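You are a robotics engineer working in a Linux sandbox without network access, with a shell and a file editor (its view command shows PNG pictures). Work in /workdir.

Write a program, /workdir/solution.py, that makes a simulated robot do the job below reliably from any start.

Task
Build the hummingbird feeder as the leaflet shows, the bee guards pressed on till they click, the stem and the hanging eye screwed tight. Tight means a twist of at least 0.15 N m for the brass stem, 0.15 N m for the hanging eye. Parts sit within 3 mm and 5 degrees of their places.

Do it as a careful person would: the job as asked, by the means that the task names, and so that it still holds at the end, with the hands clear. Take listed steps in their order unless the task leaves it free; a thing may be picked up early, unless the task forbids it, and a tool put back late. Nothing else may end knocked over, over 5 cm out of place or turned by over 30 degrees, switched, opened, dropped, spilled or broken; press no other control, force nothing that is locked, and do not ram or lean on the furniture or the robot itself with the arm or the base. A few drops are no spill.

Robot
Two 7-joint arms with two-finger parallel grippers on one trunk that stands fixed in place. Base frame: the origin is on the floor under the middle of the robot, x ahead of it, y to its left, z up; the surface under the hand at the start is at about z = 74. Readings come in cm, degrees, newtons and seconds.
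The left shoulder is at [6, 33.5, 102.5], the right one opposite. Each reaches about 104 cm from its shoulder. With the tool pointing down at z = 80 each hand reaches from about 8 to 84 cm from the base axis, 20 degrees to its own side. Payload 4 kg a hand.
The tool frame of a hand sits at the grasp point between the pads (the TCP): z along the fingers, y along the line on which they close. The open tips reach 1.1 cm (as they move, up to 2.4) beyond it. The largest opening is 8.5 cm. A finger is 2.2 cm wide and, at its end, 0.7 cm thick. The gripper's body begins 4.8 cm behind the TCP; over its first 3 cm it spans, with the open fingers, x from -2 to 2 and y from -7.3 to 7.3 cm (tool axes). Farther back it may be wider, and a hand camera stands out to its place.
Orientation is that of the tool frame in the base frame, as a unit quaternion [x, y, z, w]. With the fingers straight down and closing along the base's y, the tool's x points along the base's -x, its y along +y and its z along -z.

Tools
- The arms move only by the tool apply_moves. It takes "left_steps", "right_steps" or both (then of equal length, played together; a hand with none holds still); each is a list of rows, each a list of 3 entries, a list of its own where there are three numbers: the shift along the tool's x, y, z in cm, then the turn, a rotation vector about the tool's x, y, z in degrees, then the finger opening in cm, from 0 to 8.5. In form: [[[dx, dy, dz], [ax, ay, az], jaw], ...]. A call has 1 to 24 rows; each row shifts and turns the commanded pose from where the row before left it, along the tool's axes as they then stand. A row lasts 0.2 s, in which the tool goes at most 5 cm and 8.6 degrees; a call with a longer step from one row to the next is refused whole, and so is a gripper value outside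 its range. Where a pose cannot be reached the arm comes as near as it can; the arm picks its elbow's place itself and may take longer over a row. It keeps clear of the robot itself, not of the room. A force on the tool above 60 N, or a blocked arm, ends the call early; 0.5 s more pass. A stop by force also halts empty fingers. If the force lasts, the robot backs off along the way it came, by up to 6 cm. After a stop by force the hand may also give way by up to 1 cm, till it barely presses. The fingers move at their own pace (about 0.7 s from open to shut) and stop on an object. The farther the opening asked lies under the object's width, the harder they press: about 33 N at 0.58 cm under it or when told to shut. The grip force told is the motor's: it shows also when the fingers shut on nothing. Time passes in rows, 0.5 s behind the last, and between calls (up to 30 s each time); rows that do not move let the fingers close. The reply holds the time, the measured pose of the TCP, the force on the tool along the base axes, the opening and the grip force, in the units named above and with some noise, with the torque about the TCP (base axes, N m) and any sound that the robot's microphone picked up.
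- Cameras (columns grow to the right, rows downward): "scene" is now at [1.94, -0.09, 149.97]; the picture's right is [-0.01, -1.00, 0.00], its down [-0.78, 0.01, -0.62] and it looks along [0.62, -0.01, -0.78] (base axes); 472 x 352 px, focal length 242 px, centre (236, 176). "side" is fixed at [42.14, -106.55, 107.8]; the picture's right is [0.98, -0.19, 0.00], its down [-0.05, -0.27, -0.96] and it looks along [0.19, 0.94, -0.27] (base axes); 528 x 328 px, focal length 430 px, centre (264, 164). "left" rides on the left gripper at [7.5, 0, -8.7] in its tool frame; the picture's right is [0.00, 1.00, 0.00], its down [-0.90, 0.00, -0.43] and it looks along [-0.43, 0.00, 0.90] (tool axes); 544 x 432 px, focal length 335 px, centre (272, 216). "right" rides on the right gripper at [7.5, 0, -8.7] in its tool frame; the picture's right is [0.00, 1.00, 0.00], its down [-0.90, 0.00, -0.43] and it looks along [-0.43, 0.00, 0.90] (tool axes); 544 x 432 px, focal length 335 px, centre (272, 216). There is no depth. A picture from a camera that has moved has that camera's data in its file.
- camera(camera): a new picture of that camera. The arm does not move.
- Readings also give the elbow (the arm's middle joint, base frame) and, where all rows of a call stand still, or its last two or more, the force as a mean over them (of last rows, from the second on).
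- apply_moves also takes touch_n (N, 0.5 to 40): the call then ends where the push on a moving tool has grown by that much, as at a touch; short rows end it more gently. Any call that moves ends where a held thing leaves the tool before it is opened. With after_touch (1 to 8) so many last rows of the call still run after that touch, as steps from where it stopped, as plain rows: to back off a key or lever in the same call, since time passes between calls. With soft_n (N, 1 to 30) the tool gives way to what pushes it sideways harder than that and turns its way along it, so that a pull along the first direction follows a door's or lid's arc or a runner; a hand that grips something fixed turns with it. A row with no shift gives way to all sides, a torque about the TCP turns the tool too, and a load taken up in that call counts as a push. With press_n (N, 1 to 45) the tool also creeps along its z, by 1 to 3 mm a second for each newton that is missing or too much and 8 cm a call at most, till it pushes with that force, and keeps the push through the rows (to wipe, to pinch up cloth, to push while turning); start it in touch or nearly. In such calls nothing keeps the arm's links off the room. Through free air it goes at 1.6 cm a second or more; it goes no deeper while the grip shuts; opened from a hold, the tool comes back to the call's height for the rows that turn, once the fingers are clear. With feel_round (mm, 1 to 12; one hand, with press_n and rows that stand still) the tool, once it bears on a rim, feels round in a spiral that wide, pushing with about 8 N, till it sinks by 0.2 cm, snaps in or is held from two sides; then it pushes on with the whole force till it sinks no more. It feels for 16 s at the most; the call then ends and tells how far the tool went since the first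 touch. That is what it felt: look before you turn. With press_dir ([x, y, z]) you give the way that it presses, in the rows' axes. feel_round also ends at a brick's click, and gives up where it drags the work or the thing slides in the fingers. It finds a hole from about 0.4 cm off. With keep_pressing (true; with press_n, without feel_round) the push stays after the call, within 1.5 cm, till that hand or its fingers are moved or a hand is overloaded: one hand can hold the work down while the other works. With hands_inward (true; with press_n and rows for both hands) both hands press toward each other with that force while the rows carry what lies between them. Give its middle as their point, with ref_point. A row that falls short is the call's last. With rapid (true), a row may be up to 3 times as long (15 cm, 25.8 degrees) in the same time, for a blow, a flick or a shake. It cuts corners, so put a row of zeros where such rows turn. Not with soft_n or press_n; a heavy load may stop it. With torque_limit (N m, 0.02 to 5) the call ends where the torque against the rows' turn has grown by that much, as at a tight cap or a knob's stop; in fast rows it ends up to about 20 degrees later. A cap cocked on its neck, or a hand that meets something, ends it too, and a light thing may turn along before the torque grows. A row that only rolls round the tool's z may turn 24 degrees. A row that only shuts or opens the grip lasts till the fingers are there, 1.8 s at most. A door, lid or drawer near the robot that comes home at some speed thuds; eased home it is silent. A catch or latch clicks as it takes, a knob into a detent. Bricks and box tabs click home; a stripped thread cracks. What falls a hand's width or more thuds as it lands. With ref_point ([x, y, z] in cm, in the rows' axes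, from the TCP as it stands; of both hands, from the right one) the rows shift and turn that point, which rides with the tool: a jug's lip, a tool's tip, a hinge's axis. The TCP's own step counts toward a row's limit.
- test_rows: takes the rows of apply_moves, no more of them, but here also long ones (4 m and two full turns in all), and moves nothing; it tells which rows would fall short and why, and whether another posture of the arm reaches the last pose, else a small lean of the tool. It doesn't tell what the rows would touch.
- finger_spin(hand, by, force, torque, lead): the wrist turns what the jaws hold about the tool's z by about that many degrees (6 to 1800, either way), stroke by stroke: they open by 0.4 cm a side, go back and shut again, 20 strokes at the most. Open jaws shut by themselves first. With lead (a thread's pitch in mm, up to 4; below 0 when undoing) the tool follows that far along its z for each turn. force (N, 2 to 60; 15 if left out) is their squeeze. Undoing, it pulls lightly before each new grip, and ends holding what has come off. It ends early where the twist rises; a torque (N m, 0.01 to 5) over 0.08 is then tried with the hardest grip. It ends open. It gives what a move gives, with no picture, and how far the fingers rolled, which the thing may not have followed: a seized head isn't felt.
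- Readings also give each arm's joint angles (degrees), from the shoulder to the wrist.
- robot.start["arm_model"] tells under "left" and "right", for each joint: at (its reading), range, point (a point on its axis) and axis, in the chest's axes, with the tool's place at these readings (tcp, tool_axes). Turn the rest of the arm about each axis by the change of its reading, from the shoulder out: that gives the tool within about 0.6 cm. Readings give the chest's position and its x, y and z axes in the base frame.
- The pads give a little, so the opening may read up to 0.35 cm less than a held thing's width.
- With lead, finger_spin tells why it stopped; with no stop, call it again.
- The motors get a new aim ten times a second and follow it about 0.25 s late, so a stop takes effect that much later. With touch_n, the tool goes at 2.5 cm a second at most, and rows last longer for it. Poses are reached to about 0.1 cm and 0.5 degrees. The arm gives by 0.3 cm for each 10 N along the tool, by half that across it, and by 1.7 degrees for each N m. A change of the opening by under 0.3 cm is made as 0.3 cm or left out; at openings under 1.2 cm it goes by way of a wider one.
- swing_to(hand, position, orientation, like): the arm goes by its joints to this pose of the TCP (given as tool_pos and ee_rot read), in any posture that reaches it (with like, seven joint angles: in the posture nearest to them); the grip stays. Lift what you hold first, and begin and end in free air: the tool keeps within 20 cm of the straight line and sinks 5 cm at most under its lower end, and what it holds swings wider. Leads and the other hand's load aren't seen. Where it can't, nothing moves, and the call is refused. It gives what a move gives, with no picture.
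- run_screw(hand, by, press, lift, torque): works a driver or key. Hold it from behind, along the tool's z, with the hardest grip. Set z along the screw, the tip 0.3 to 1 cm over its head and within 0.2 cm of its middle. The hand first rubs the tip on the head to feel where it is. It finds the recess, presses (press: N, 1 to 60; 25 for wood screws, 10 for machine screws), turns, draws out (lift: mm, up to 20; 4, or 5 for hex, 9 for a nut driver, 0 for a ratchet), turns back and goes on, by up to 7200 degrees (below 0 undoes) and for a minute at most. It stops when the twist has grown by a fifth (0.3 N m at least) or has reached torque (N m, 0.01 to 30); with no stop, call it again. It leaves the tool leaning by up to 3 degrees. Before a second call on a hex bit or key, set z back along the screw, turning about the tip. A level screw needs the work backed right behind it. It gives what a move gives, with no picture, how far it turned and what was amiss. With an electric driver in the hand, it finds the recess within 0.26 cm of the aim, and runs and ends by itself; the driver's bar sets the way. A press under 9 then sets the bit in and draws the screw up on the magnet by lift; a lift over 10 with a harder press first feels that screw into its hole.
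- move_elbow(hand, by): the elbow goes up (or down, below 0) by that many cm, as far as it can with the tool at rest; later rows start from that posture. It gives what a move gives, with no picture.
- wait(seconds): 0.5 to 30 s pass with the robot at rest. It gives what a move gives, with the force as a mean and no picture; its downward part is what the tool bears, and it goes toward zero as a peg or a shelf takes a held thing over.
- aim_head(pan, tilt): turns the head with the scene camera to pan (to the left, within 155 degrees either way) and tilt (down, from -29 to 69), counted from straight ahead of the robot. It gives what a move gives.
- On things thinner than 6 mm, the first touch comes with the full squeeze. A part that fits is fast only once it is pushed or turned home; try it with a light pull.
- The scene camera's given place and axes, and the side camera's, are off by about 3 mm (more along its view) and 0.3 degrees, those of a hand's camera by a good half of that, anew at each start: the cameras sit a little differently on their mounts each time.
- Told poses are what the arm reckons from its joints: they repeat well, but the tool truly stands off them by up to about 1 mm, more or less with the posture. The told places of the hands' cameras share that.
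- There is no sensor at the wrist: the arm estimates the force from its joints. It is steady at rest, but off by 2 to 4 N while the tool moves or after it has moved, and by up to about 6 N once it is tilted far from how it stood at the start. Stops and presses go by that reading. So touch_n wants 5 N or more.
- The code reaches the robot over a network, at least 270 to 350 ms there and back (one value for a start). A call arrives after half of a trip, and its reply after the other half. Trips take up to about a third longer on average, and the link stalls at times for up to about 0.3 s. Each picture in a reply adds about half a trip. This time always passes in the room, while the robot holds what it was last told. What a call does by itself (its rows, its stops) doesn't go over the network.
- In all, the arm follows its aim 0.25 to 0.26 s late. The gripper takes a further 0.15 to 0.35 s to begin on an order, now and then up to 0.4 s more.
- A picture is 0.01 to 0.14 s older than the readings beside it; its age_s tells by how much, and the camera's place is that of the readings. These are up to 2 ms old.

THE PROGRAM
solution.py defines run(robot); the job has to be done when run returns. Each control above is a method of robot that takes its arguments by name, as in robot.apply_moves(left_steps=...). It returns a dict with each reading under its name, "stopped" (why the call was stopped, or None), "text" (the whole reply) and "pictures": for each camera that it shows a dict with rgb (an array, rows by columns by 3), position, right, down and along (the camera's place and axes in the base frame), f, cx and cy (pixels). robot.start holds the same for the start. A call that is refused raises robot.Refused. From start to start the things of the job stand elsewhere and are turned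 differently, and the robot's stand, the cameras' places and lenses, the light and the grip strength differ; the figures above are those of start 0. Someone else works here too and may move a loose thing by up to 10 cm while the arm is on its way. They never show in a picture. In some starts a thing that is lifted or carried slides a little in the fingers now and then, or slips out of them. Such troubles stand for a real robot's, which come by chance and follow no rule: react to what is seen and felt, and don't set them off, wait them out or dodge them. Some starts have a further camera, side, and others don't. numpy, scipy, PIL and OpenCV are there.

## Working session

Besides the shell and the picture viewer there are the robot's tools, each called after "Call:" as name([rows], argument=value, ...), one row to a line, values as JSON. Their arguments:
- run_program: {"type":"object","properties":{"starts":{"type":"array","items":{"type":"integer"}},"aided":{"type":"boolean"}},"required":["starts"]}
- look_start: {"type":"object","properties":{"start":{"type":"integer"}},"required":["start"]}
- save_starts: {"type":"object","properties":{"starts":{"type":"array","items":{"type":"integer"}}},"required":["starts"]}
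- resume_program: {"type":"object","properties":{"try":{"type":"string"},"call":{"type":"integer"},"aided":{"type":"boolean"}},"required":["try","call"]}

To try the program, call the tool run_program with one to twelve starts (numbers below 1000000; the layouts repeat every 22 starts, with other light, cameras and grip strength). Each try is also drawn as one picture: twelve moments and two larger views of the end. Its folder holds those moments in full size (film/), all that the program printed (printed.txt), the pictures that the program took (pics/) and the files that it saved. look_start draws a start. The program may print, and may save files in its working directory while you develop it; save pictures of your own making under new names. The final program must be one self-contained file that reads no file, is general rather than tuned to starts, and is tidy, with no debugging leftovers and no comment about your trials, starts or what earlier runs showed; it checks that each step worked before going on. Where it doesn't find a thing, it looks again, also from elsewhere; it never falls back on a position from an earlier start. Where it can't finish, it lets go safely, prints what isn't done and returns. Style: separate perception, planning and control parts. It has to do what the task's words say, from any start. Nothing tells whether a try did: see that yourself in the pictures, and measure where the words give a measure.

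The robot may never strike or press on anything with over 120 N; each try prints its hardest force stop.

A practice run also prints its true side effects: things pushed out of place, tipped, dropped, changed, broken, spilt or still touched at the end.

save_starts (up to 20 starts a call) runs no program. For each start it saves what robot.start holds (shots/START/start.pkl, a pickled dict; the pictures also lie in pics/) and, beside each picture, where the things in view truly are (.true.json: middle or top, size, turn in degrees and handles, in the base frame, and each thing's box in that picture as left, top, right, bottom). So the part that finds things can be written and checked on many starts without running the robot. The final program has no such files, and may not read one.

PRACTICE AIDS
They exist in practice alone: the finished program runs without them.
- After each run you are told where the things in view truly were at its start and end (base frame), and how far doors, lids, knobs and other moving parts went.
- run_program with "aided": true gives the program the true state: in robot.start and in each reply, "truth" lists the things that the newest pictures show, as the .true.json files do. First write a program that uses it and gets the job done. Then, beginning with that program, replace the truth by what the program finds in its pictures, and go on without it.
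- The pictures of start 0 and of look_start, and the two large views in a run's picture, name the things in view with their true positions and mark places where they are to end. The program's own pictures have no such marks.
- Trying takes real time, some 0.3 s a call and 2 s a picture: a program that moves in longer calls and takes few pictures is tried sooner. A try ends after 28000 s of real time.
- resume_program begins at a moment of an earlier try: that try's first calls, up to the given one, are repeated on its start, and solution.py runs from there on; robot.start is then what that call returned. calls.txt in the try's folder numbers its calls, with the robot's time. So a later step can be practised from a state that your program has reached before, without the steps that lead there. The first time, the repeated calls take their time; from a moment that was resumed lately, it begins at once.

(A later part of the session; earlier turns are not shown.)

```bash
cd /workdir; mkdir -p tmp; cat > tmp/sum.py <<'E'
import pickle, json, numpy as np
from PIL import Image
for s in range(24):
    st=pickle.load(open(f'shots/{s}/start.pkl','rb'))
    t=json.load(open(f'shots/{s}/pics/000_scene.true.json'))['things']
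    print('==',s, list(st['pictures']), st['left_tool_pos'], st['right_tool_pos'], st['head pan, tilt'], st['chest position'], [round(st['pictures'][c]['f'],1) for c in st['pictures']])
    for x in t:
        if x['name'] in('flower','bee guard'): continue
        print('   ',x['name'],x['centre'],x['size'],x['yaw'],x['tilt'],x['foot_top_z'])
    print('    flowers',[ (x['centre'],x['tilt']) for x in t if x['name']=='flower'], set(tuple(x['size']) for x in t if x['name']=='flower'))
    print('    guards',[ (x['centre'],x['tilt']) for x in t if x['name']=='bee guard'], set(tuple(x['size']) for x in t if x['name']=='bee guard'))
ims=[Image.fromarray(pickle.load(open(f'shots/{s}/start.pkl','rb'))['pictures']['scene']['rgb']) for s in range(24)]
for k in range(2):
    W=Image.new('RGB',(472*4,352*3))
    for i in range(12): W.paste(ims[k*12+i],((i%4)*472,(i//4)*352))
    W.save(f'tmp/scenes{k}.png')
E
python3 tmp/sum.py
```

```text
== 0 ['scene', 'right', 'left', 'side'] [51.83, 16.24, 100.8] [52.41, -34.4, 98.45] [-0.7, 51.7] [-0.01, -0.0, 102.48] [241.5, 334.6, 334.6, 430.4]
    nectar dish [68.1, -3.5, 77.2] [16.2, 16.2, 6.4] 57.0 0 [74.0, 80.4]
    perch ring [65.4, 23.5, 74.8] [21.2, 21.2, 1.7] -76.0 0 [74.0, 75.7]
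    feeder cover [63.2, -29.7, 75.4] [15.9, 15.9, 2.9] -166.0 0 [74.0, 76.9]
    ant moat [34.6, 16.3, 75.4] [4.9, 4.9, 2.8] 140.0 0 [74.0, 76.8]
    brass stem [42.9, 18.3, 75.0] [2.6, 2.6, 9.4] -52.0 95 [73.2, 76.7]
    hanging eye [43.8, 37.4, 74.8] [3.9, 2.2, 5.3] -132.0 103 [73.1, 76.5]
    flowers [([47.5, 9.9, 74.6], 0), ([86.9, -34.9, 74.6], 0), ([63.2, -57.0, 74.6], 0), ([44.2, -8.5, 74.6], 0), ([48.7, -30.1, 74.6], 0)] {(3.0, 2.9, 1.2)}
    guards [([73.7, -46.7, 74.8], 0), ([46.8, -52.6, 74.8], 0), ([68.8, -46.7, 74.8], 0), ([65.1, -42.8, 74.8], 0), ([46.0, -42.7, 74.8], 0)] {(1.6, 1.6, 1.6)}
== 1 ['scene', 'right', 'left', 'side'] [52.6, 13.67, 98.15] [45.89, -29.18, 104.72] [5.7, 54.2] [0.01, 0.01, 102.49] [185.0, 334.6, 334.6, 450.6]
    nectar dish [63.4, 6.6, 77.2] [16.2, 16.2, 6.4] -77.0 0 [74.0, 80.4]
    perch ring [70.0, 30.0, 74.8] [21.2, 21.2, 1.7] -97.0 0 [74.0, 75.7]
    feeder cover [69.0, -18.0, 75.4] [15.9, 15.9, 2.9] -90.0 0 [74.0, 76.9]
    ant moat [50.5, 47.0, 75.4] [4.9, 4.9, 2.8] 167.0 0 [74.0, 76.8]
    brass stem [47.5, 22.9, 75.0] [2.6, 2.6, 9.4] -9.0 95 [73.2, 76.7]
    hanging eye [75.8, 50.3, 74.8] [3.9, 2.2, 5.3] 155.0 103 [73.1, 76.5]
    flowers [([57.3, -23.4, 74.6], 0), ([39.6, 3.3, 74.6], 0), ([49.3, -42.2, 74.6], 0), ([39.9, -18.0, 74.6], 0), ([69.9, -6.3, 74.6], 0)] {(3.0, 2.9, 1.2)}
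    guards [([80.1, -31.1, 74.8], 0), ([50.1, -19.4, 74.8], 0), ([77.3, -1.7, 74.8], 0), ([68.4, -32.9, 74.8], 0), ([55.6, -33.8, 74.8], 0)] {(1.6, 1.6, 1.6)}
== 2 ['scene', 'right', 'left', 'side'] [44.6, 11.08, 105.82] [53.78, -37.9, 101.23] [-3.6, 53.0] [-0.01, -0.01, 102.48] [177.0, 334.6, 334.6, 412.8]
    nectar dish [62.1, -1.2, 77.2] [16.2, 16.2, 6.4] -87.0 0 [74.0, 80.4]
    perch ring [65.0, 25.0, 74.8] [21.2, 21.2, 1.7] -90.0 0 [74.0, 75.7]
    feeder cover [61.1, -24.1, 75.4] [15.9, 15.9, 2.9] -166.0 0 [74.0, 76.9]
    ant moat [46.3, 19.4, 75.4] [4.9, 4.9, 2.8] 127.0 0 [74.0, 76.8]
    brass stem [55.1, 10.7, 75.0] [2.6, 2.6, 9.4] -124.0 95 [73.0, 77.0]
    hanging eye [60.9, 41.0, 74.8] [3.9, 2.2, 5.3] 64.0 103 [73.1, 76.5]
    flowers [([47.6, 0.8, 74.6], 0), ([60.5, -41.4, 74.6], 0), ([44.4, -32.0, 74.6], 0), ([45.4, -22.0, 74.6], 0), ([41.8, -7.0, 74.6], 0)] {(3.0, 2.9, 1.2)}
    guards [([37.8, -25.8, 74.8], 0), ([82.6, -39.7, 74.8], 0), ([82.6, -30.3, 74.8], 0), ([42.3, -38.8, 74.8], 0), ([80.1, -9.6, 74.8], 0)] {(1.6, 1.6, 1.6)}
== 3 ['scene', 'right', 'left', 'side'] [52.61, 13.63, 100.51] [47.16, -26.99, 108.19] [0.4, 53.6] [-0.0, -0.01, 102.49] [211.5, 334.6, 334.6, 450.6]
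    nectar dish [63.0, 7.0, 77.2] [16.2, 16.2, 6.4] -93.0 0 [74.0, 80.4]
    perch ring [63.2, 33.2, 74.8] [21.2, 21.2, 1.7] -84.0 0 [74.0, 75.7]
    feeder cover [82.0, -36.3, 75.4] [15.9, 15.9, 2.9] -154.0 0 [74.0, 76.9]
    ant moat [84.1, 35.6, 75.4] [4.9, 4.9, 2.8] 82.0 0 [74.0, 76.8]
    brass stem [45.0, 38.8, 75.0] [2.6, 2.6, 9.4] 121.0 95 [73.2, 76.7]
    hanging eye [40.5, 22.6, 74.8] [3.9, 2.2, 5.3] -17.0 103 [73.1, 76.5]
    flowers [([42.0, 10.5, 74.6], 0), ([75.1, 5.1, 74.6], 0), ([60.0, -28.3, 74.6], 0), ([65.2, -39.6, 74.6], 0), ([59.1, -14.6, 74.6], 0)] {(3.0, 2.9, 1.2)}
    guards [([76.1, -12.3, 74.8], 0), ([67.8, -23.7, 74.8], 0), ([57.6, -9.3, 74.8], 0), ([72.4, -18.7, 74.8], 0), ([44.8, -19.8, 74.8], 0)] {(1.6, 1.6, 1.6)}
== 4 ['scene', 'right', 'left', 'side'] [43.6, 14.57, 108.5] [51.39, -26.19, 102.02] [5.5, 53.3] [0.01, 0.0, 102.47] [183.8, 334.6, 334.6, 443.8]
    nectar dish [47.2, 10.0, 77.2] [16.2, 16.2, 6.4] -126.0 0 [74.0, 80.4]
    perch ring [69.2, 37.6, 74.8] [21.2, 21.2, 1.7] -108.0 0 [74.0, 75.7]
    feeder cover [61.2, -17.7, 75.4] [15.9, 15.9, 2.9] -83.0 0 [74.0, 76.9]
    ant moat [49.4, 40.7, 75.4] [4.9, 4.9, 2.8] 114.0 0 [74.0, 76.8]
    brass stem [39.5, 34.7, 75.0] [2.6, 2.6, 9.4] 103.0 95 [73.2, 76.7]
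    hanging eye [49.6, 29.0, 74.8] [3.9, 2.2, 5.3] -90.0 103 [73.1, 76.5]
    flowers [([74.6, 9.5, 74.6], 0), ([51.3, -37.7, 74.6], 0), ([60.6, -32.1, 74.6], 0), ([75.0, -34.5, 74.6], 0), ([46.9, -18.8, 74.6], 0)] {(3.0, 2.9, 1.2)}
    guards [([51.6, -4.0, 74.8], 0), ([83.4, -18.2, 74.8], 0), ([40.1, -17.5, 74.8], 0), ([85.1, -25.9, 74.8], 0), ([66.9, -32.2, 74.8], 0)] {(1.6, 1.6, 1.6)}
== 5 ['scene', 'right', 'left', 'side'] [46.62, 27.95, 106.44] [51.59, -17.09, 103.06] [12.1, 54.1] [-0.01, 0.0, 102.49] [192.5, 334.6, 334.6, 450.6]
    nectar dish [65.9, 19.1, 77.2] [16.2, 16.2, 6.4] -89.0 0 [74.0, 80.4]
    perch ring [54.1, 44.9, 74.8] [21.2, 21.2, 1.7] -91.0 0 [74.0, 75.7]
    feeder cover [69.5, -0.9, 75.4] [15.9, 15.9, 2.9] -73.0 0 [74.0, 76.9]
    ant moat [73.5, 46.9, 75.4] [4.9, 4.9, 2.8] 178.0 0 [74.0, 76.8]
    brass stem [64.0, 61.9, 75.0] [2.6, 2.6, 9.4] 140.0 95 [73.2, 76.7]
    hanging eye [70.1, 33.9, 74.8] [3.9, 2.2, 5.3] -10.0 103 [73.1, 76.5]
    flowers [([55.9, -9.4, 74.6], 0), ([52.2, 25.4, 74.6], 0), ([43.3, 1.8, 74.6], 0), ([48.3, 8.3, 74.6], 0), ([60.0, -14.9, 74.6], 0)] {(3.0, 2.9, 1.2)}
    guards [([44.1, -15.3, 74.8], 0), ([56.6, -31.4, 74.8], 0), ([65.7, -25.7, 74.8], 0), ([84.1, -12.7, 74.8], 0), ([38.6, -2.8, 74.8], 0)] {(1.6, 1.6, 1.6)}
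== 6 ['scene', 'right', 'left', 'side'] [53.52, 9.68, 99.61] [45.29, -30.02, 106.7] [1.5, 53.5] [-0.01, -0.02, 102.47] [205.3, 334.6, 334.6, 424.7]
    nectar dish [45.9, 5.1, 77.2] [16.2, 16.2, 6.4] -82.0 0 [74.0, 80.4]
    perch ring [68.6, 20.5, 74.8] [21.2, 21.2, 1.7] -83.0 0 [74.0, 75.7]
    feeder cover [73.3, -13.8, 75.4] [15.9, 15.9, 2.9] 174.0 0 [74.0, 76.9]
    ant moat [82.9, 39.9, 75.4] [4.9, 4.9, 2.8] 98.0 0 [74.0, 76.8]
    brass stem [49.1, 24.1, 75.0] [2.6, 2.6, 9.4] -104.0 95 [73.2, 76.7]
    hanging eye [63.2, 54.5, 74.8] [3.9, 2.2, 5.3] -129.0 103 [73.1, 76.5]
    flowers [([46.6, -41.0, 74.6], 0), ([51.6, -9.7, 74.6], 0), ([63.3, -28.7, 74.6], 0), ([51.5, -32.2, 74.6], 0), ([55.5, -18.4, 74.6], 0)] {(3.0, 2.9, 1.2)}
    guards [([67.6, -28.1, 74.8], 0), ([82.7, -31.0, 74.8], 0), ([59.5, -2.5, 74.8], 0), ([49.6, -19.6, 74.8], 0), ([43.2, -25.2, 74.8], 0)] {(1.6, 1.6, 1.6)}
== 7 ['scene', 'right', 'left', 'side'] [51.26, 18.08, 100.44] [50.79, -19.4, 100.0] [6.8, 52.7] [0.0, 0.0, 102.49] [221.8, 334.6, 334.6, 435.2]
    nectar dish [59.6, 10.9, 77.2] [16.2, 16.2, 6.4] -89.0 0 [74.0, 80.4]
    perch ring [62.2, 35.7, 74.8] [21.2, 21.2, 1.7] -74.0 0 [74.0, 75.7]
    feeder cover [70.5, -10.7, 75.4] [15.9, 15.9, 2.9] -98.0 0 [74.0, 76.9]
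    ant moat [82.7, 54.0, 75.4] [4.9, 4.9, 2.8] -56.0 0 [74.0, 76.8]
    brass stem [87.0, 26.8, 75.0] [2.6, 2.6, 9.4] -75.0 95 [73.2, 76.7]
    hanging eye [60.3, 53.9, 74.8] [3.9, 2.2, 5.3] -94.0 103 [73.1, 76.5]
    flowers [([82.1, -33.3, 74.6], 0), ([72.6, 6.9, 74.6], 0), ([42.6, 4.0, 74.6], 0), ([37.3, -30.1, 74.6], 0), ([46.9, -23.7, 74.6], 0)] {(3.0, 2.9, 1.2)}
    guards [([54.9, -4.9, 74.8], 0), ([63.1, -30.8, 74.8], 0), ([61.9, -40.3, 74.8], 0), ([70.6, -32.0, 74.8], 0), ([77.5, -26.7, 74.8], 0)] {(1.6, 1.6, 1.6)}
== 8 ['scene', 'right', 'left', 'side'] [45.38, 7.34, 105.74] [43.77, -32.32, 104.74] [-3.0, 52.2] [-0.0, 0.01, 102.48] [216.2, 334.6, 334.6, 450.6]
    nectar dish [49.5, -0.9, 77.2] [16.2, 16.2, 6.4] 102.0 0 [74.0, 80.4]
    perch ring [74.3, 5.5, 74.8] [21.2, 21.2, 1.7] -163.0 0 [74.0, 75.7]
    feeder cover [74.0, -33.0, 75.4] [15.9, 15.9, 2.9] -90.0 0 [74.0, 76.9]
    ant moat [46.0, 24.9, 75.4] [4.9, 4.9, 2.8] 134.0 0 [74.0, 76.8]
    brass stem [95.6, 32.3, 75.0] [2.6, 2.6, 9.4] -11.0 95 [73.2, 76.7]
    hanging eye [65.3, 36.2, 74.8] [3.9, 2.2, 5.3] -108.0 103 [73.1, 76.5]
    flowers [([54.5, -23.8, 74.6], 0), ([86.5, -38.0, 74.6], 0), ([89.2, -54.8, 74.6], 0), ([71.9, -47.8, 74.6], 0), ([48.1, -35.3, 74.6], 0)] {(3.0, 2.9, 1.2)}
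    guards [([66.6, -18.0, 74.8], 0), ([75.4, -18.4, 74.8], 0), ([56.3, -42.8, 74.8], 0), ([56.7, -18.1, 74.8], 0), ([59.6, -25.0, 74.8], 0)] {(1.6, 1.6, 1.6)}
== 9 ['scene', 'right', 'left', 'side'] [50.73, 19.65, 100.59] [47.63, -26.21, 105.61] [-2.3, 54.4] [-0.0, -0.01, 102.49] [236.3, 334.6, 334.6, 381.5]
    nectar dish [73.2, 8.1, 77.2] [16.2, 16.2, 6.4] 102.0 0 [74.0, 80.4]
    perch ring [57.7, 33.7, 74.8] [21.2, 21.2, 1.7] -28.0 0 [74.0, 75.7]
    feeder cover [76.1, -13.4, 75.4] [15.9, 15.9, 2.9] -84.0 0 [74.0, 76.9]
    ant moat [84.2, 46.4, 75.4] [4.9, 4.9, 2.8] -71.0 0 [74.0, 76.8]
    brass stem [51.0, 10.2, 75.0] [2.6, 2.6, 9.4] 82.0 95 [72.8, 77.2]
    hanging eye [88.5, 34.0, 74.8] [3.9, 2.2, 5.3] -41.0 103 [73.1, 76.5]
    flowers [([48.3, -9.8, 74.6], 0), ([57.9, 4.6, 74.6], 0), ([64.5, -27.5, 74.6], 0), ([51.8, -23.9, 74.6], 0), ([53.9, -42.9, 74.6], 0)] {(3.0, 2.9, 1.2)}
    guards [([54.1, -14.0, 74.8], 0), ([67.8, -35.5, 74.8], 0), ([79.0, -42.8, 74.8], 0), ([70.0, -25.4, 74.8], 0), ([46.3, -29.8, 74.8], 0)] {(1.6, 1.6, 1.6)}
== 10 ['scene', 'right', 'left', 'side'] [53.58, 8.87, 99.54] [48.31, -24.92, 106.01] [10.7, 54.1] [-0.01, 0.0, 102.48] [243.4, 334.6, 334.6, 427.0]
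    nectar dish [44.4, -8.4, 77.2] [16.2, 16.2, 6.4] 5.0 0 [74.0, 80.4]
    perch ring [56.0, 40.8, 74.8] [21.2, 21.2, 1.7] 5.0 0 [74.0, 75.7]
    feeder cover [69.0, -13.0, 75.4] [15.9, 15.9, 2.9] -90.0 0 [74.0, 76.9]
    ant moat [56.2, 58.9, 75.4] [4.9, 4.9, 2.8] 47.0 0 [74.0, 76.8]
    brass stem [59.7, 12.7, 75.0] [2.6, 2.6, 9.4] -58.0 95 [73.1, 76.9]
    hanging eye [72.0, 19.1, 74.8] [3.9, 2.2, 5.3] -7.0 103 [73.1, 76.5]
    flowers [([86.5, -21.3, 74.6], 0), ([45.7, -29.7, 74.6], 0), ([43.8, 18.0, 74.6], 0), ([62.4, -26.3, 74.6], 0), ([37.8, -28.8, 74.6], 0)] {(3.0, 2.9, 1.2)}
    guards [([56.3, -24.5, 74.8], 0), ([91.6, -25.2, 74.8], 0), ([50.3, -22.6, 74.8], 0), ([62.7, 0.7, 74.8], 0), ([78.4, 2.4, 74.8], 0)] {(1.6, 1.6, 1.6)}
== 11 ['scene', 'right', 'left', 'side'] [37.64, 0.1, 104.49] [42.55, -53.77, 109.05] [-7.5, 53.1] [-0.01, 0.0, 102.47] [180.0, 334.6, 334.6, 450.6]
    nectar dish [52.4, -10.2, 77.2] [16.2, 16.2, 6.4] -25.0 0 [74.0, 80.4]
    perch ring [48.5, 17.9, 74.8] [21.2, 21.2, 1.7] -87.0 0 [74.0, 75.7]
    feeder cover [71.1, -36.9, 75.4] [15.9, 15.9, 2.9] 65.0 0 [74.0, 76.9]
    ant moat [86.2, 27.1, 75.4] [4.9, 4.9, 2.8] -60.0 0 [74.0, 76.8]
    brass stem [70.0, 32.2, 75.0] [2.6, 2.6, 9.4] 57.0 95 [73.2, 76.7]
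    hanging eye [80.7, 9.7, 74.8] [3.9, 2.2, 5.3] 90.0 103 [73.1, 76.5]
    flowers [([49.7, -47.0, 74.6], 0), ([73.9, -15.3, 74.6], 0), ([73.3, -61.3, 74.6], 0), ([65.9, -54.7, 74.6], 0), ([50.3, -28.2, 74.6], 0)] {(3.0, 2.9, 1.2)}
    guards [([56.4, -50.8, 74.8], 0), ([41.9, -45.5, 74.8], 0), ([68.9, -22.6, 74.8], 0), ([51.0, -35.6, 74.8], 0), ([47.3, -42.2, 74.8], 0)] {(1.6, 1.6, 1.6)}
== 12 ['scene', 'right', 'left', 'side'] [42.19, 18.31, 109.12] [49.3, -22.91, 103.58] [0.5, 55.6] [-0.01, -0.0, 102.49] [236.3, 334.6, 334.6, 410.5]
    nectar dish [70.1, -0.1, 77.2] [16.2, 16.2, 6.4] 178.0 0 [74.0, 80.4]
    perch ring [56.7, 27.3, 74.8] [21.2, 21.2, 1.7] -97.0 0 [74.0, 75.7]
    feeder cover [68.6, -24.7, 75.4] [15.9, 15.9, 2.9] 177.0 0 [74.0, 76.9]
    ant moat [85.5, 44.5, 75.4] [4.9, 4.9, 2.8] 10.0 0 [74.0, 76.8]
    brass stem [44.2, 43.5, 75.0] [2.6, 2.6, 9.4] -12.0 95 [73.2, 76.7]
    hanging eye [73.1, 35.8, 74.8] [3.9, 2.2, 5.3] -136.0 103 [73.1, 76.5]
    flowers [([34.5, -17.6, 74.6], 0), ([45.0, -50.1, 74.6], 0), ([55.2, -35.7, 74.6], 0), ([45.4, 0.1, 74.6], 0), ([60.8, -42.0, 74.6], 0)] {(3.0, 2.9, 1.2)}
    guards [([57.1, -10.9, 74.8], 0), ([37.9, -24.3, 74.8], 0), ([88.2, -29.2, 74.8], 0), ([70.1, -37.4, 74.8], 0), ([57.7, -48.5, 74.8], 0)] {(1.6, 1.6, 1.6)}
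== 13 ['scene', 'right', 'left', 'side'] [37.61, -0.93, 100.65] [47.88, -51.55, 108.45] [-8.1, 52.5] [0.01, 0.01, 102.47] [216.3, 334.6, 334.6, 450.6]
    nectar dish [61.3, -7.8, 77.2] [16.2, 16.2, 6.4] -15.0 0 [74.0, 80.4]
    perch ring [60.2, 14.9, 74.8] [21.2, 21.2, 1.7] -92.0 0 [74.0, 75.7]
    feeder cover [65.4, -27.6, 75.4] [15.9, 15.9, 2.9] -88.0 0 [74.0, 76.9]
    ant moat [64.2, 34.7, 75.4] [4.9, 4.9, 2.8] -124.0 0 [74.0, 76.8]
    brass stem [79.4, 19.7, 75.0] [2.6, 2.6, 9.4] 108.0 95 [73.2, 76.7]
    hanging eye [42.5, 27.7, 74.8] [3.9, 2.2, 5.3] 119.0 103 [73.1, 76.5]
    flowers [([37.4, -37.4, 74.6], 0), ([73.2, -50.8, 74.6], 0), ([73.5, -44.3, 74.6], 0), ([49.6, -27.4, 74.6], 0), ([81.8, -35.2, 74.6], 0)] {(3.0, 2.9, 1.2)}
    guards [([78.4, -46.2, 74.8], 0), ([48.7, -19.3, 74.8], 0), ([62.7, -58.2, 74.8], 0), ([62.2, -41.2, 74.8], 0), ([89.5, -35.1, 74.8], 0)] {(1.6, 1.6, 1.6)}
== 14 ['scene', 'right', 'left', 'side'] [45.41, 29.8, 107.65] [42.7, -17.21, 106.32] [15.4, 55.6] [0.0, 0.0, 102.49] [205.6, 334.6, 334.6, 450.6]
    nectar dish [69.9, 8.8, 77.2] [16.2, 16.2, 6.4] 25.0 0 [74.0, 80.4]
    perch ring [49.0, 36.3, 74.8] [21.2, 21.2, 1.7] -125.0 0 [74.0, 75.7]
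    feeder cover [69.6, -12.5, 75.4] [15.9, 15.9, 2.9] 95.0 0 [74.0, 76.9]
    ant moat [74.2, 31.4, 75.4] [4.9, 4.9, 2.8] -75.0 0 [74.0, 76.8]
    brass stem [51.1, 59.7, 75.0] [2.6, 2.6, 9.4] -154.0 95 [73.2, 76.7]
    hanging eye [64.8, 61.7, 74.8] [3.9, 2.2, 5.3] 173.0 103 [73.1, 76.5]
    flowers [([53.7, 11.5, 74.6], 0), ([57.9, -29.8, 74.6], 0), ([70.0, -35.3, 74.6], 0), ([48.7, -8.7, 74.6], 0), ([71.1, -28.6, 74.6], 0)] {(3.0, 2.9, 1.2)}
    guards [([78.3, -39.1, 74.8], 0), ([65.2, -28.9, 74.8], 0), ([89.4, -23.3, 74.8], 0), ([53.0, -5.9, 74.8], 0), ([83.1, -24.7, 74.8], 0)] {(1.6, 1.6, 1.6)}
== 15 ['scene', 'right', 'left', 'side'] [45.61, 5.85, 100.07] [42.76, -33.61, 106.8] [1.1, 54.8] [0.01, -0.02, 102.48] [244.2, 334.6, 334.6, 450.6]
    nectar dish [55.4, -0.3, 77.2] [16.2, 16.2, 6.4] -180.0 0 [74.0, 80.4]
    perch ring [59.2, 24.7, 74.8] [21.2, 21.2, 1.7] 121.0 0 [74.0, 75.7]
    feeder cover [63.1, -20.6, 75.4] [15.9, 15.9, 2.9] -81.0 0 [74.0, 76.9]
    ant moat [53.1, 49.1, 75.4] [4.9, 4.9, 2.8] -115.0 0 [74.0, 76.8]
    brass stem [32.9, 28.0, 75.0] [2.6, 2.6, 9.4] 122.0 95 [73.2, 76.8]
    hanging eye [77.2, 46.6, 74.8] [3.9, 2.2, 5.3] -34.0 103 [73.1, 76.5]
    flowers [([57.0, -48.9, 74.6], 0), ([56.7, -36.7, 74.6], 0), ([69.8, 1.4, 74.6], 0), ([80.0, -47.2, 74.6], 0), ([77.2, -27.6, 74.6], 0)] {(3.0, 2.9, 1.2)}
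    guards [([37.5, -18.0, 74.8], 0), ([62.2, -50.2, 74.8], 0), ([73.1, -33.6, 74.8], 0), ([73.0, -40.4, 74.8], 0), ([51.3, -19.2, 74.8], 0)] {(1.6, 1.6, 1.6)}
== 16 ['scene', 'right', 'left', 'side'] [49.33, 22.85, 103.35] [42.34, -18.1, 107.72] [12.3, 53.0] [-0.03, -0.0, 102.48] [233.4, 334.6, 334.6, 442.3]
    nectar dish [62.9, 11.0, 77.2] [16.2, 16.2, 6.4] 177.0 0 [74.0, 80.4]
    perch ring [66.8, 50.9, 74.8] [21.2, 21.2, 1.7] 9.0 0 [74.0, 75.7]
    feeder cover [68.6, -8.6, 75.4] [15.9, 15.9, 2.9] -101.0 0 [74.0, 76.9]
    ant moat [36.7, 49.2, 75.4] [4.9, 4.9, 2.8] 166.0 0 [74.0, 76.8]
    brass stem [47.2, 27.1, 75.0] [2.6, 2.6, 9.4] -101.0 95 [73.2, 76.7]
    hanging eye [48.9, 38.7, 74.8] [3.9, 2.2, 5.3] 25.0 103 [73.1, 76.5]
    flowers [([46.7, 13.5, 74.6], 0), ([42.6, -10.0, 74.6], 0), ([59.1, -32.3, 74.6], 0), ([66.0, -30.8, 74.6], 0), ([75.6, -27.0, 74.6], 0)] {(3.0, 2.9, 1.2)}
    guards [([75.3, -36.9, 74.8], 0), ([64.8, -35.4, 74.8], 0), ([67.6, -20.5, 74.8], 0), ([88.4, -17.6, 74.8], 0), ([54.5, -32.1, 74.8], 0)] {(1.6, 1.6, 1.6)}
== 17 ['scene', 'right', 'left', 'side'] [49.42, 22.64, 102.23] [49.82, -21.7, 100.29] [6.5, 50.9] [-0.01, -0.0, 102.48] [221.2, 334.6, 334.6, 450.6]
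    nectar dish [69.2, 3.4, 77.2] [16.2, 16.2, 6.4] -91.0 0 [74.0, 80.4]
    perch ring [60.7, 31.0, 74.8] [21.2, 21.2, 1.7] 105.0 0 [74.0, 75.7]
    feeder cover [74.0, -18.0, 75.4] [15.9, 15.9, 2.9] -90.0 0 [74.0, 76.9]
    ant moat [81.5, 33.5, 75.4] [4.9, 4.9, 2.8] 48.0 0 [74.0, 76.8]
    brass stem [71.3, 52.0, 75.0] [2.6, 2.6, 9.4] -170.0 95 [73.2, 76.7]
    hanging eye [59.6, 51.4, 74.8] [3.9, 2.2, 5.3] -44.0 103 [73.1, 76.5]
    flowers [([60.6, -8.7, 74.6], 0), ([78.7, 15.4, 74.6], 0), ([56.2, 8.3, 74.6], 0), ([70.7, -35.3, 74.6], 0), ([95.2, -27.7, 74.6], 0)] {(3.0, 2.9, 1.2)}
    guards [([66.1, -7.4, 74.8], 0), ([48.5, -14.6, 74.8], 0), ([53.9, -26.1, 74.8], 0), ([60.4, -26.4, 74.8], 0)] {(1.6, 1.6, 1.6)}
== 18 ['scene', 'right', 'left', 'side'] [44.93, 9.85, 108.35] [45.91, -29.14, 102.53] [0.3, 51.9] [0.02, -0.01, 102.48] [214.0, 334.6, 334.6, 367.5]
    nectar dish [66.3, 10.9, 77.2] [16.2, 16.2, 6.4] -113.0 0 [74.0, 80.4]
    perch ring [51.4, 36.3, 74.8] [21.2, 21.2, 1.7] -85.0 0 [74.0, 75.7]
    feeder cover [69.0, -11.0, 75.4] [15.9, 15.9, 2.9] -85.0 0 [74.0, 76.9]
    ant moat [75.3, 27.7, 75.4] [4.9, 4.9, 2.8] -68.0 0 [74.0, 76.8]
    brass stem [80.0, 54.3, 75.0] [2.6, 2.6, 9.4] 4.0 95 [73.2, 76.7]
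    hanging eye [88.1, 35.3, 74.8] [3.9, 2.2, 5.3] -34.0 103 [73.1, 76.5]
    flowers [([45.2, 2.6, 74.6], 0), ([83.9, -23.3, 74.6], 0), ([44.6, -21.1, 74.6], 0), ([56.2, -46.4, 74.6], 0), ([46.6, -5.9, 74.6], 0)] {(3.0, 2.9, 1.2)}
    guards [([65.5, -33.5, 74.8], 0), ([54.2, -15.5, 74.8], 0), ([44.7, -11.1, 74.8], 0), ([66.2, -24.5, 74.8], 0), ([47.3, -32.5, 74.8], 0)] {(1.6, 1.6, 1.6)}
== 19 ['scene', 'right', 'left', 'side'] [48.45, 24.6, 103.56] [52.21, -15.05, 102.11] [14.7, 55.0] [0.02, 0.01, 102.48] [184.9, 334.6, 334.6, 450.6]
    nectar dish [72.3, 13.1, 77.2] [16.2, 16.2, 6.4] 74.0 0 [74.0, 80.4]
    perch ring [57.2, 43.1, 74.8] [21.2, 21.2, 1.7] -179.0 0 [74.0, 75.7]
    feeder cover [46.0, -14.9, 75.4] [15.9, 15.9, 2.9] -112.0 0 [74.0, 76.9]
    ant moat [88.0, 51.3, 75.4] [4.9, 4.9, 2.8] -55.0 0 [74.0, 76.8]
    brass stem [59.3, 62.7, 75.0] [2.6, 2.6, 9.4] -35.0 95 [73.2, 76.7]
    hanging eye [56.6, 26.4, 74.8] [3.9, 2.2, 5.3] -161.0 103 [73.1, 76.5]
    flowers [([76.9, -22.3, 74.6], 0), ([55.9, 14.9, 74.6], 0), ([71.2, -33.0, 74.6], 0), ([57.3, 5.3, 74.6], 0), ([61.9, -33.7, 74.6], 0)] {(3.0, 2.9, 1.2)}
    guards [([71.4, -23.9, 74.8], 0), ([64.3, -14.8, 74.8], 0), ([43.7, 11.2, 74.8], 0), ([56.0, -1.4, 74.8], 0), ([74.1, -14.7, 74.8], 0)] {(1.6, 1.6, 1.6)}
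== 20 ['scene', 'right', 'left', 'side'] [53.93, 7.28, 104.51] [47.89, -32.23, 106.03] [-2.5, 58.6] [0.01, 0.01, 102.49] [231.2, 334.6, 334.6, 375.3]
    nectar dish [46.0, -6.0, 77.2] [16.2, 16.2, 6.4] 174.0 0 [74.0, 80.4]
    perch ring [51.1, 15.2, 74.8] [21.2, 21.2, 1.7] 179.0 0 [74.0, 75.7]
    feeder cover [73.6, -22.0, 75.4] [15.9, 15.9, 2.9] -84.0 0 [74.0, 76.9]
    ant moat [73.6, 1.8, 75.4] [4.9, 4.9, 2.8] -111.0 0 [74.0, 76.8]
    brass stem [66.2, 31.7, 75.0] [2.6, 2.6, 9.4] 8.0 95 [73.2, 76.7]
    hanging eye [57.9, 39.7, 74.8] [3.9, 2.2, 5.3] -53.0 103 [73.1, 76.5]
    flowers [([58.7, -29.4, 74.6], 0), ([78.9, -49.1, 74.6], 0), ([56.1, -44.8, 74.6], 0), ([52.3, -34.1, 74.6], 0), ([41.6, -27.3, 74.6], 0)] {(3.0, 2.9, 1.2)}
    guards [([61.6, -41.7, 74.8], 0), ([43.2, -49.6, 74.8], 0), ([70.4, -39.1, 74.8], 0), ([60.0, -5.3, 74.8], 0), ([48.4, -56.7, 74.8], 0)] {(1.6, 1.6, 1.6)}
== 21 ['scene', 'right', 'left', 'side'] [53.72, 8.15, 98.8] [50.2, -38.86, 106.07] [4.1, 55.9] [0.02, -0.0, 102.49] [215.2, 334.6, 334.6, 450.6]
    nectar dish [63.0, 0.0, 77.2] [16.2, 16.2, 6.4] -90.0 0 [74.0, 80.4]
    perch ring [41.6, 20.2, 74.8] [21.2, 21.2, 1.7] 176.0 0 [74.0, 75.7]
    feeder cover [70.5, -20.6, 75.4] [15.9, 15.9, 2.9] -141.0 0 [74.0, 76.9]
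    ant moat [92.9, 35.3, 75.4] [4.9, 4.9, 2.8] -134.0 0 [74.0, 76.8]
    brass stem [72.1, 46.9, 75.0] [2.6, 2.6, 9.4] 83.0 95 [73.2, 76.7]
    hanging eye [54.0, 41.9, 74.8] [3.9, 2.2, 5.3] -3.0 103 [73.1, 76.5]
    flowers [([53.5, -22.5, 74.6], 0), ([62.3, -35.1, 74.6], 0), ([80.1, -4.2, 74.6], 0), ([69.7, -41.0, 74.6], 0), ([77.1, -45.1, 74.6], 0)] {(3.0, 2.9, 1.2)}
    guards [([45.8, -16.7, 74.8], 0), ([49.8, -34.2, 74.8], 0), ([41.1, -16.4, 74.8], 0), ([45.3, -34.8, 74.8], 0), ([45.5, -20.3, 74.8], 0)] {(1.6, 1.6, 1.6)}
== 22 ['scene', 'right', 'left', 'side'] [44.54, 11.35, 106.45] [48.85, -23.87, 107.28] [-4.8, 55.5] [-0.01, -0.0, 102.48] [186.5, 334.6, 334.6, 402.5]
    nectar dish [68.1, -3.5, 77.2] [16.2, 16.2, 6.4] 57.0 0 [74.0, 80.4]
    perch ring [65.4, 23.5, 74.8] [21.2, 21.2, 1.7] -76.0 0 [74.0, 75.7]
    feeder cover [63.2, -29.7, 75.4] [15.9, 15.9, 2.9] -166.0 0 [74.0, 76.9]
    ant moat [34.6, 16.3, 75.4] [4.9, 4.9, 2.8] 140.0 0 [74.0, 76.8]
    brass stem [42.9, 18.3, 75.0] [2.6, 2.6, 9.4] -52.0 95 [73.2, 76.7]
    hanging eye [43.8, 37.4, 74.8] [3.9, 2.2, 5.3] -132.0 103 [73.1, 76.5]
    flowers [([47.5, 9.9, 74.6], 0), ([86.9, -34.9, 74.6], 0), ([63.2, -57.0, 74.6], 0), ([44.2, -8.5, 74.6], 0), ([48.7, -30.1, 74.6], 0)] {(3.0, 2.9, 1.2)}
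    guards [([73.7, -46.7, 74.8], 0), ([46.8, -52.6, 74.8], 0), ([68.8, -46.7, 74.8], 0), ([65.1, -42.8, 74.8], 0), ([46.0, -42.7, 74.8], 0)] {(1.6, 1.6, 1.6)}
== 23 ['scene', 'right', 'left', 'side'] [43.15, 15.77, 107.6] [50.02, -21.23, 100.46] [7.4, 58.6] [0.01, -0.0, 102.48] [194.4, 334.6, 334.6, 446.4]
    nectar dish [63.4, 6.6, 77.2] [16.2, 16.2, 6.4] -77.0 0 [74.0, 80.4]
    perch ring [70.0, 30.0, 74.8] [21.2, 21.2, 1.7] -97.0 0 [74.0, 75.7]
    feeder cover [69.0, -18.0, 75.4] [15.9, 15.9, 2.9] -90.0 0 [74.0, 76.9]
    ant moat [50.5, 47.0, 75.4] [4.9, 4.9, 2.8] 167.0 0 [74.0, 76.8]
    brass stem [47.5, 22.9, 75.0] [2.6, 2.6, 9.4] -9.0 95 [73.2, 76.7]
    hanging eye [75.8, 50.3, 74.8] [3.9, 2.2, 5.3] 155.0 103 [73.1, 76.5]
    flowers [([57.3, -23.4, 74.6], 0), ([39.6, 3.3, 74.6], 0), ([49.3, -42.2, 74.6], 0), ([39.9, -18.0, 74.6], 0), ([69.9, -6.3, 74.6], 0)] {(3.0, 2.9, 1.2)}
    guards [([80.1, -31.1, 74.8], 0), ([50.1, -19.4, 74.8], 0), ([77.3, -1.7, 74.8], 0), ([68.4, -32.9, 74.8], 0), ([55.6, -33.8, 74.8], 0)] {(1.6, 1.6, 1.6)}
```

View /workdir/tmp/scenes0.png

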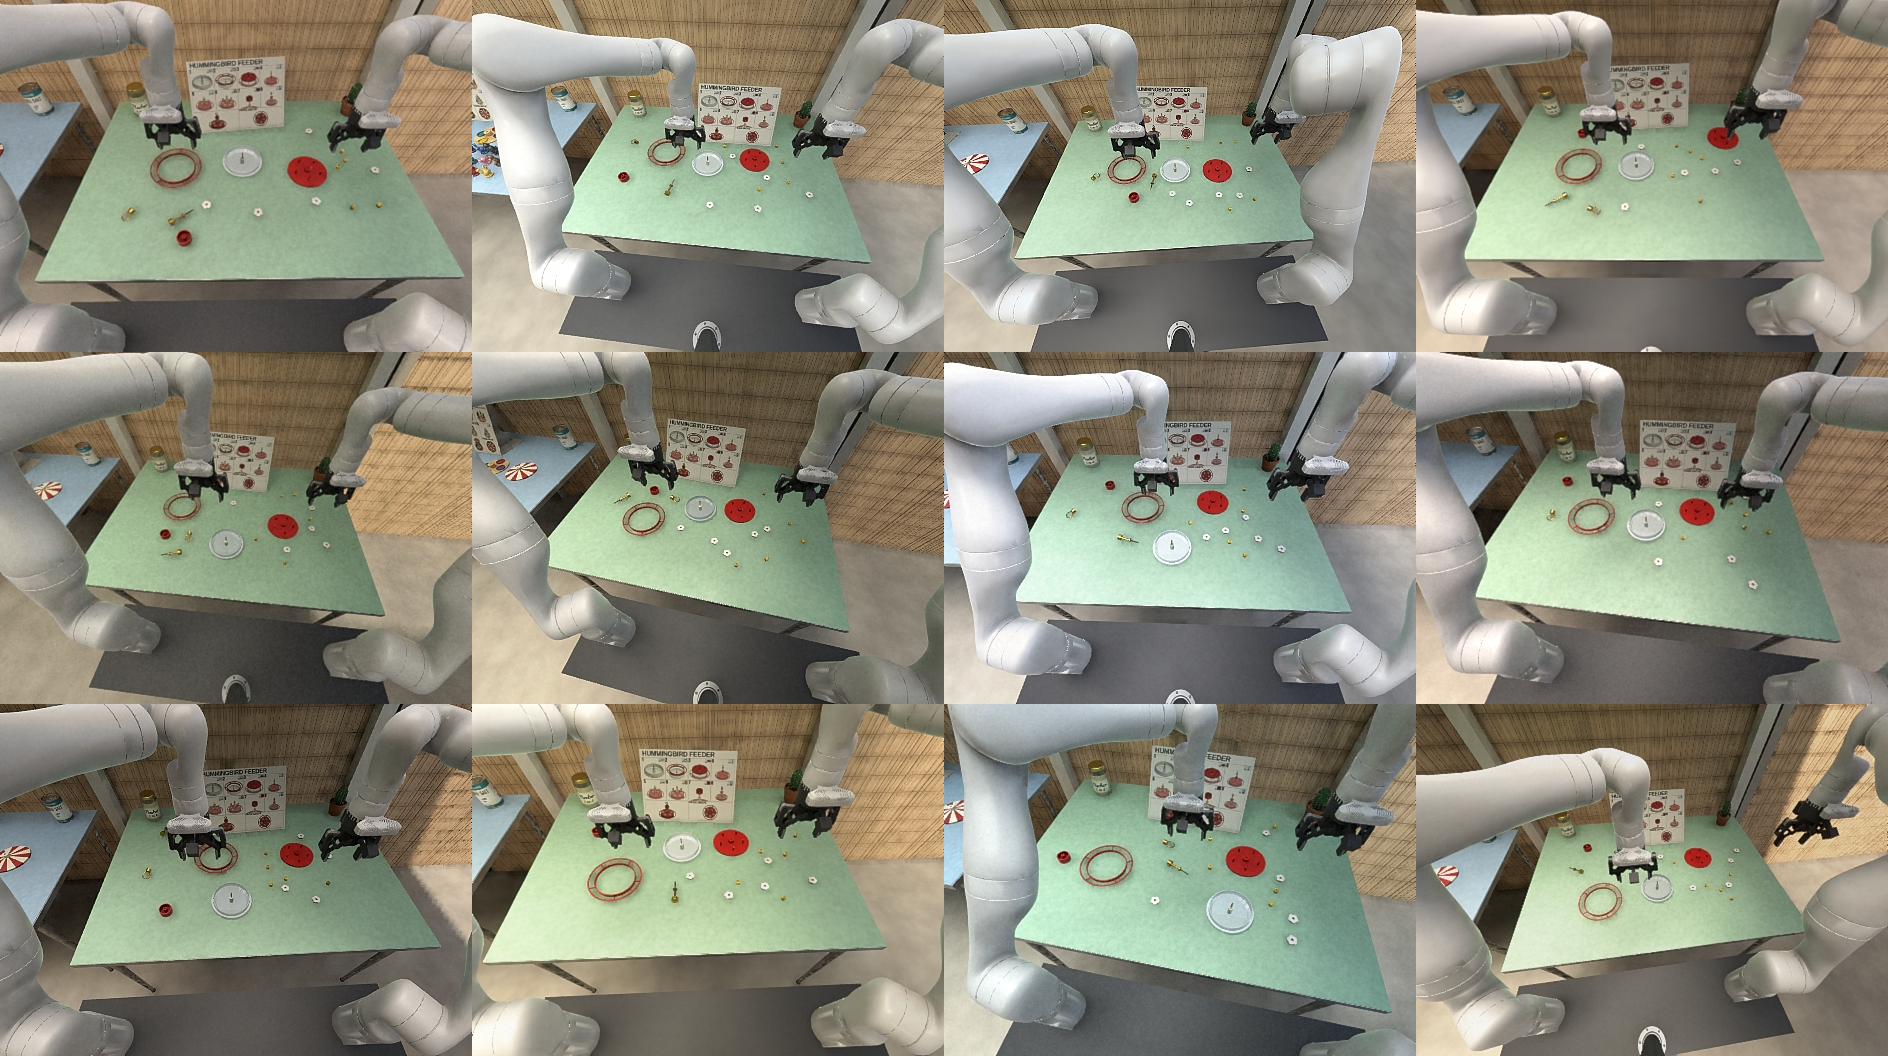

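View /workdir/tmp/scenes1.png

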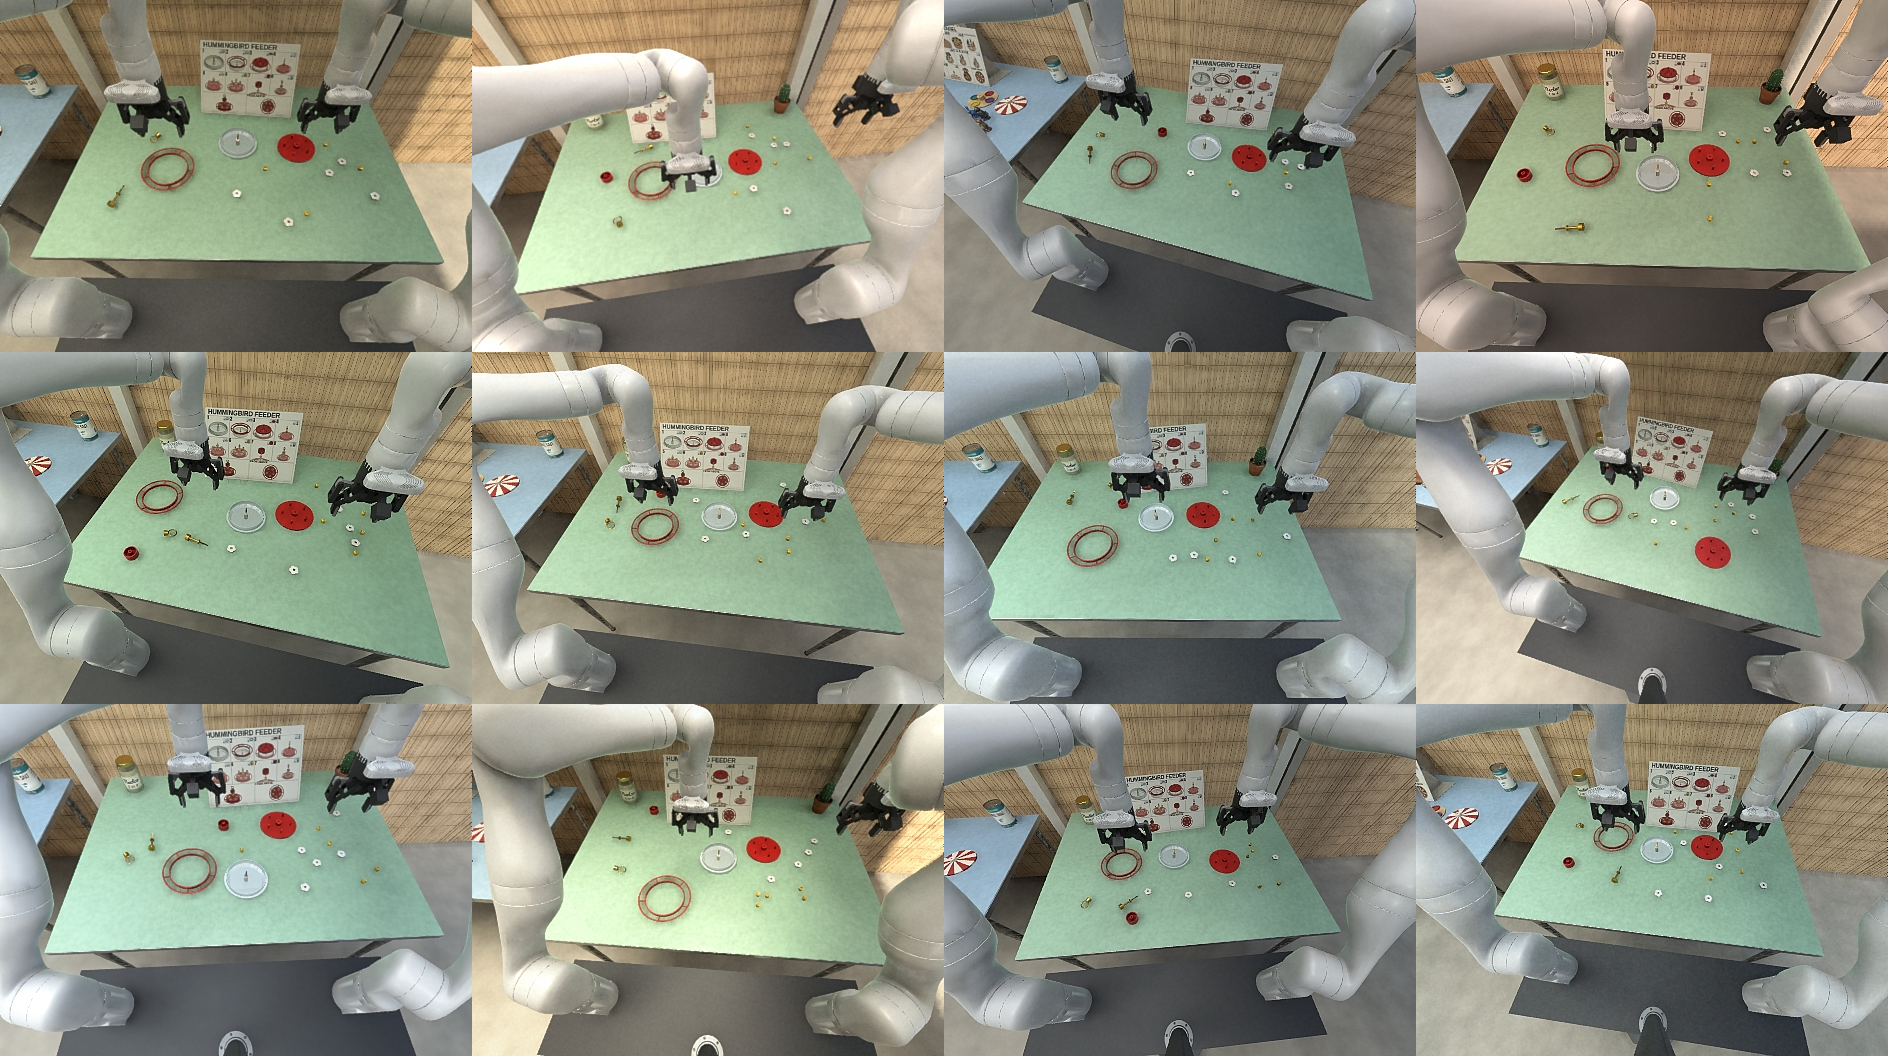

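```bash
cd /workdir; cat > solution.py <<'E'
import numpy as np, pickle, time
from scipy.spatial.transform import Rotation as Rot

def run(robot):
    st = robot.start
    print(dir(robot))
    state = dict(st)
    def pose(h):
        return np.array(state[h+'_tool_pos'],float), Rot.from_quat(state[h+'_ee_rot'])
    def call(name, **k):
        t=time.time()
        r = getattr(robot,name)(**k)
        state.update(r)
        print(name, r.get('time'), r.get('stopped'), list(r.get('pictures',{})), round(time.time()-t,2))
        return r
    def goto(h, p, R, jaw=8.5):
        p0,R0 = pose(h)
        rv=(R0.inv()*R).as_rotvec()
        n=int(max(1,np.ceil(np.linalg.norm(p-p0)/4), np.ceil(np.degrees(np.linalg.norm(rv))/8)))
        rows=[]
        for i in range(n):
            Ri=R0*Rot.from_rotvec(rv*i/n)
            rows.append([Ri.inv().apply((p-p0)/n).tolist(), np.degrees(rv/n).tolist(), jaw])
        for i in range(0,n,24):
            r=call('apply_moves', **{h+'_steps':rows[i:i+24]})
        print('  err',np.round(pose(h)[0]-p,2), np.round(np.degrees((R.inv()*pose(h)[1]).as_rotvec()),2))
        return r
    D=Rot.from_quat([0,1,0,0])
    def look(h, target, dist, az, el, jaw=8.5):
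        # camera looks along az/el (el = angle below the horizon)
        R=Rot.from_euler('z',az,degrees=True)*Rot.from_euler('y',-(64.5-el),degrees=True)*D
        al=R.apply([-0.43,0,0.903])
        cam=np.array(target)-al*dist
        p=cam-R.apply([7.5,0,-8.7])
        r=goto(h,p,R,jaw)
        return call('camera',camera=h)
    r=look('right',[100,0,90],36,0,25)
    print(r['text'])
    print({k:v for k,v in r.items() if k not in('pictures','text')})
    look('right',[100,9,96],22,0,25)
    look('right',[100,-9,96],22,0,25)
    look('right',[97,-9,86],22,0,25)
    look('right',[97,9,86],22,0,25)
    r=goto('right',np.array([55,-25,100.]),D)
    print(r['text'])
E
```

```text
(no output)
```

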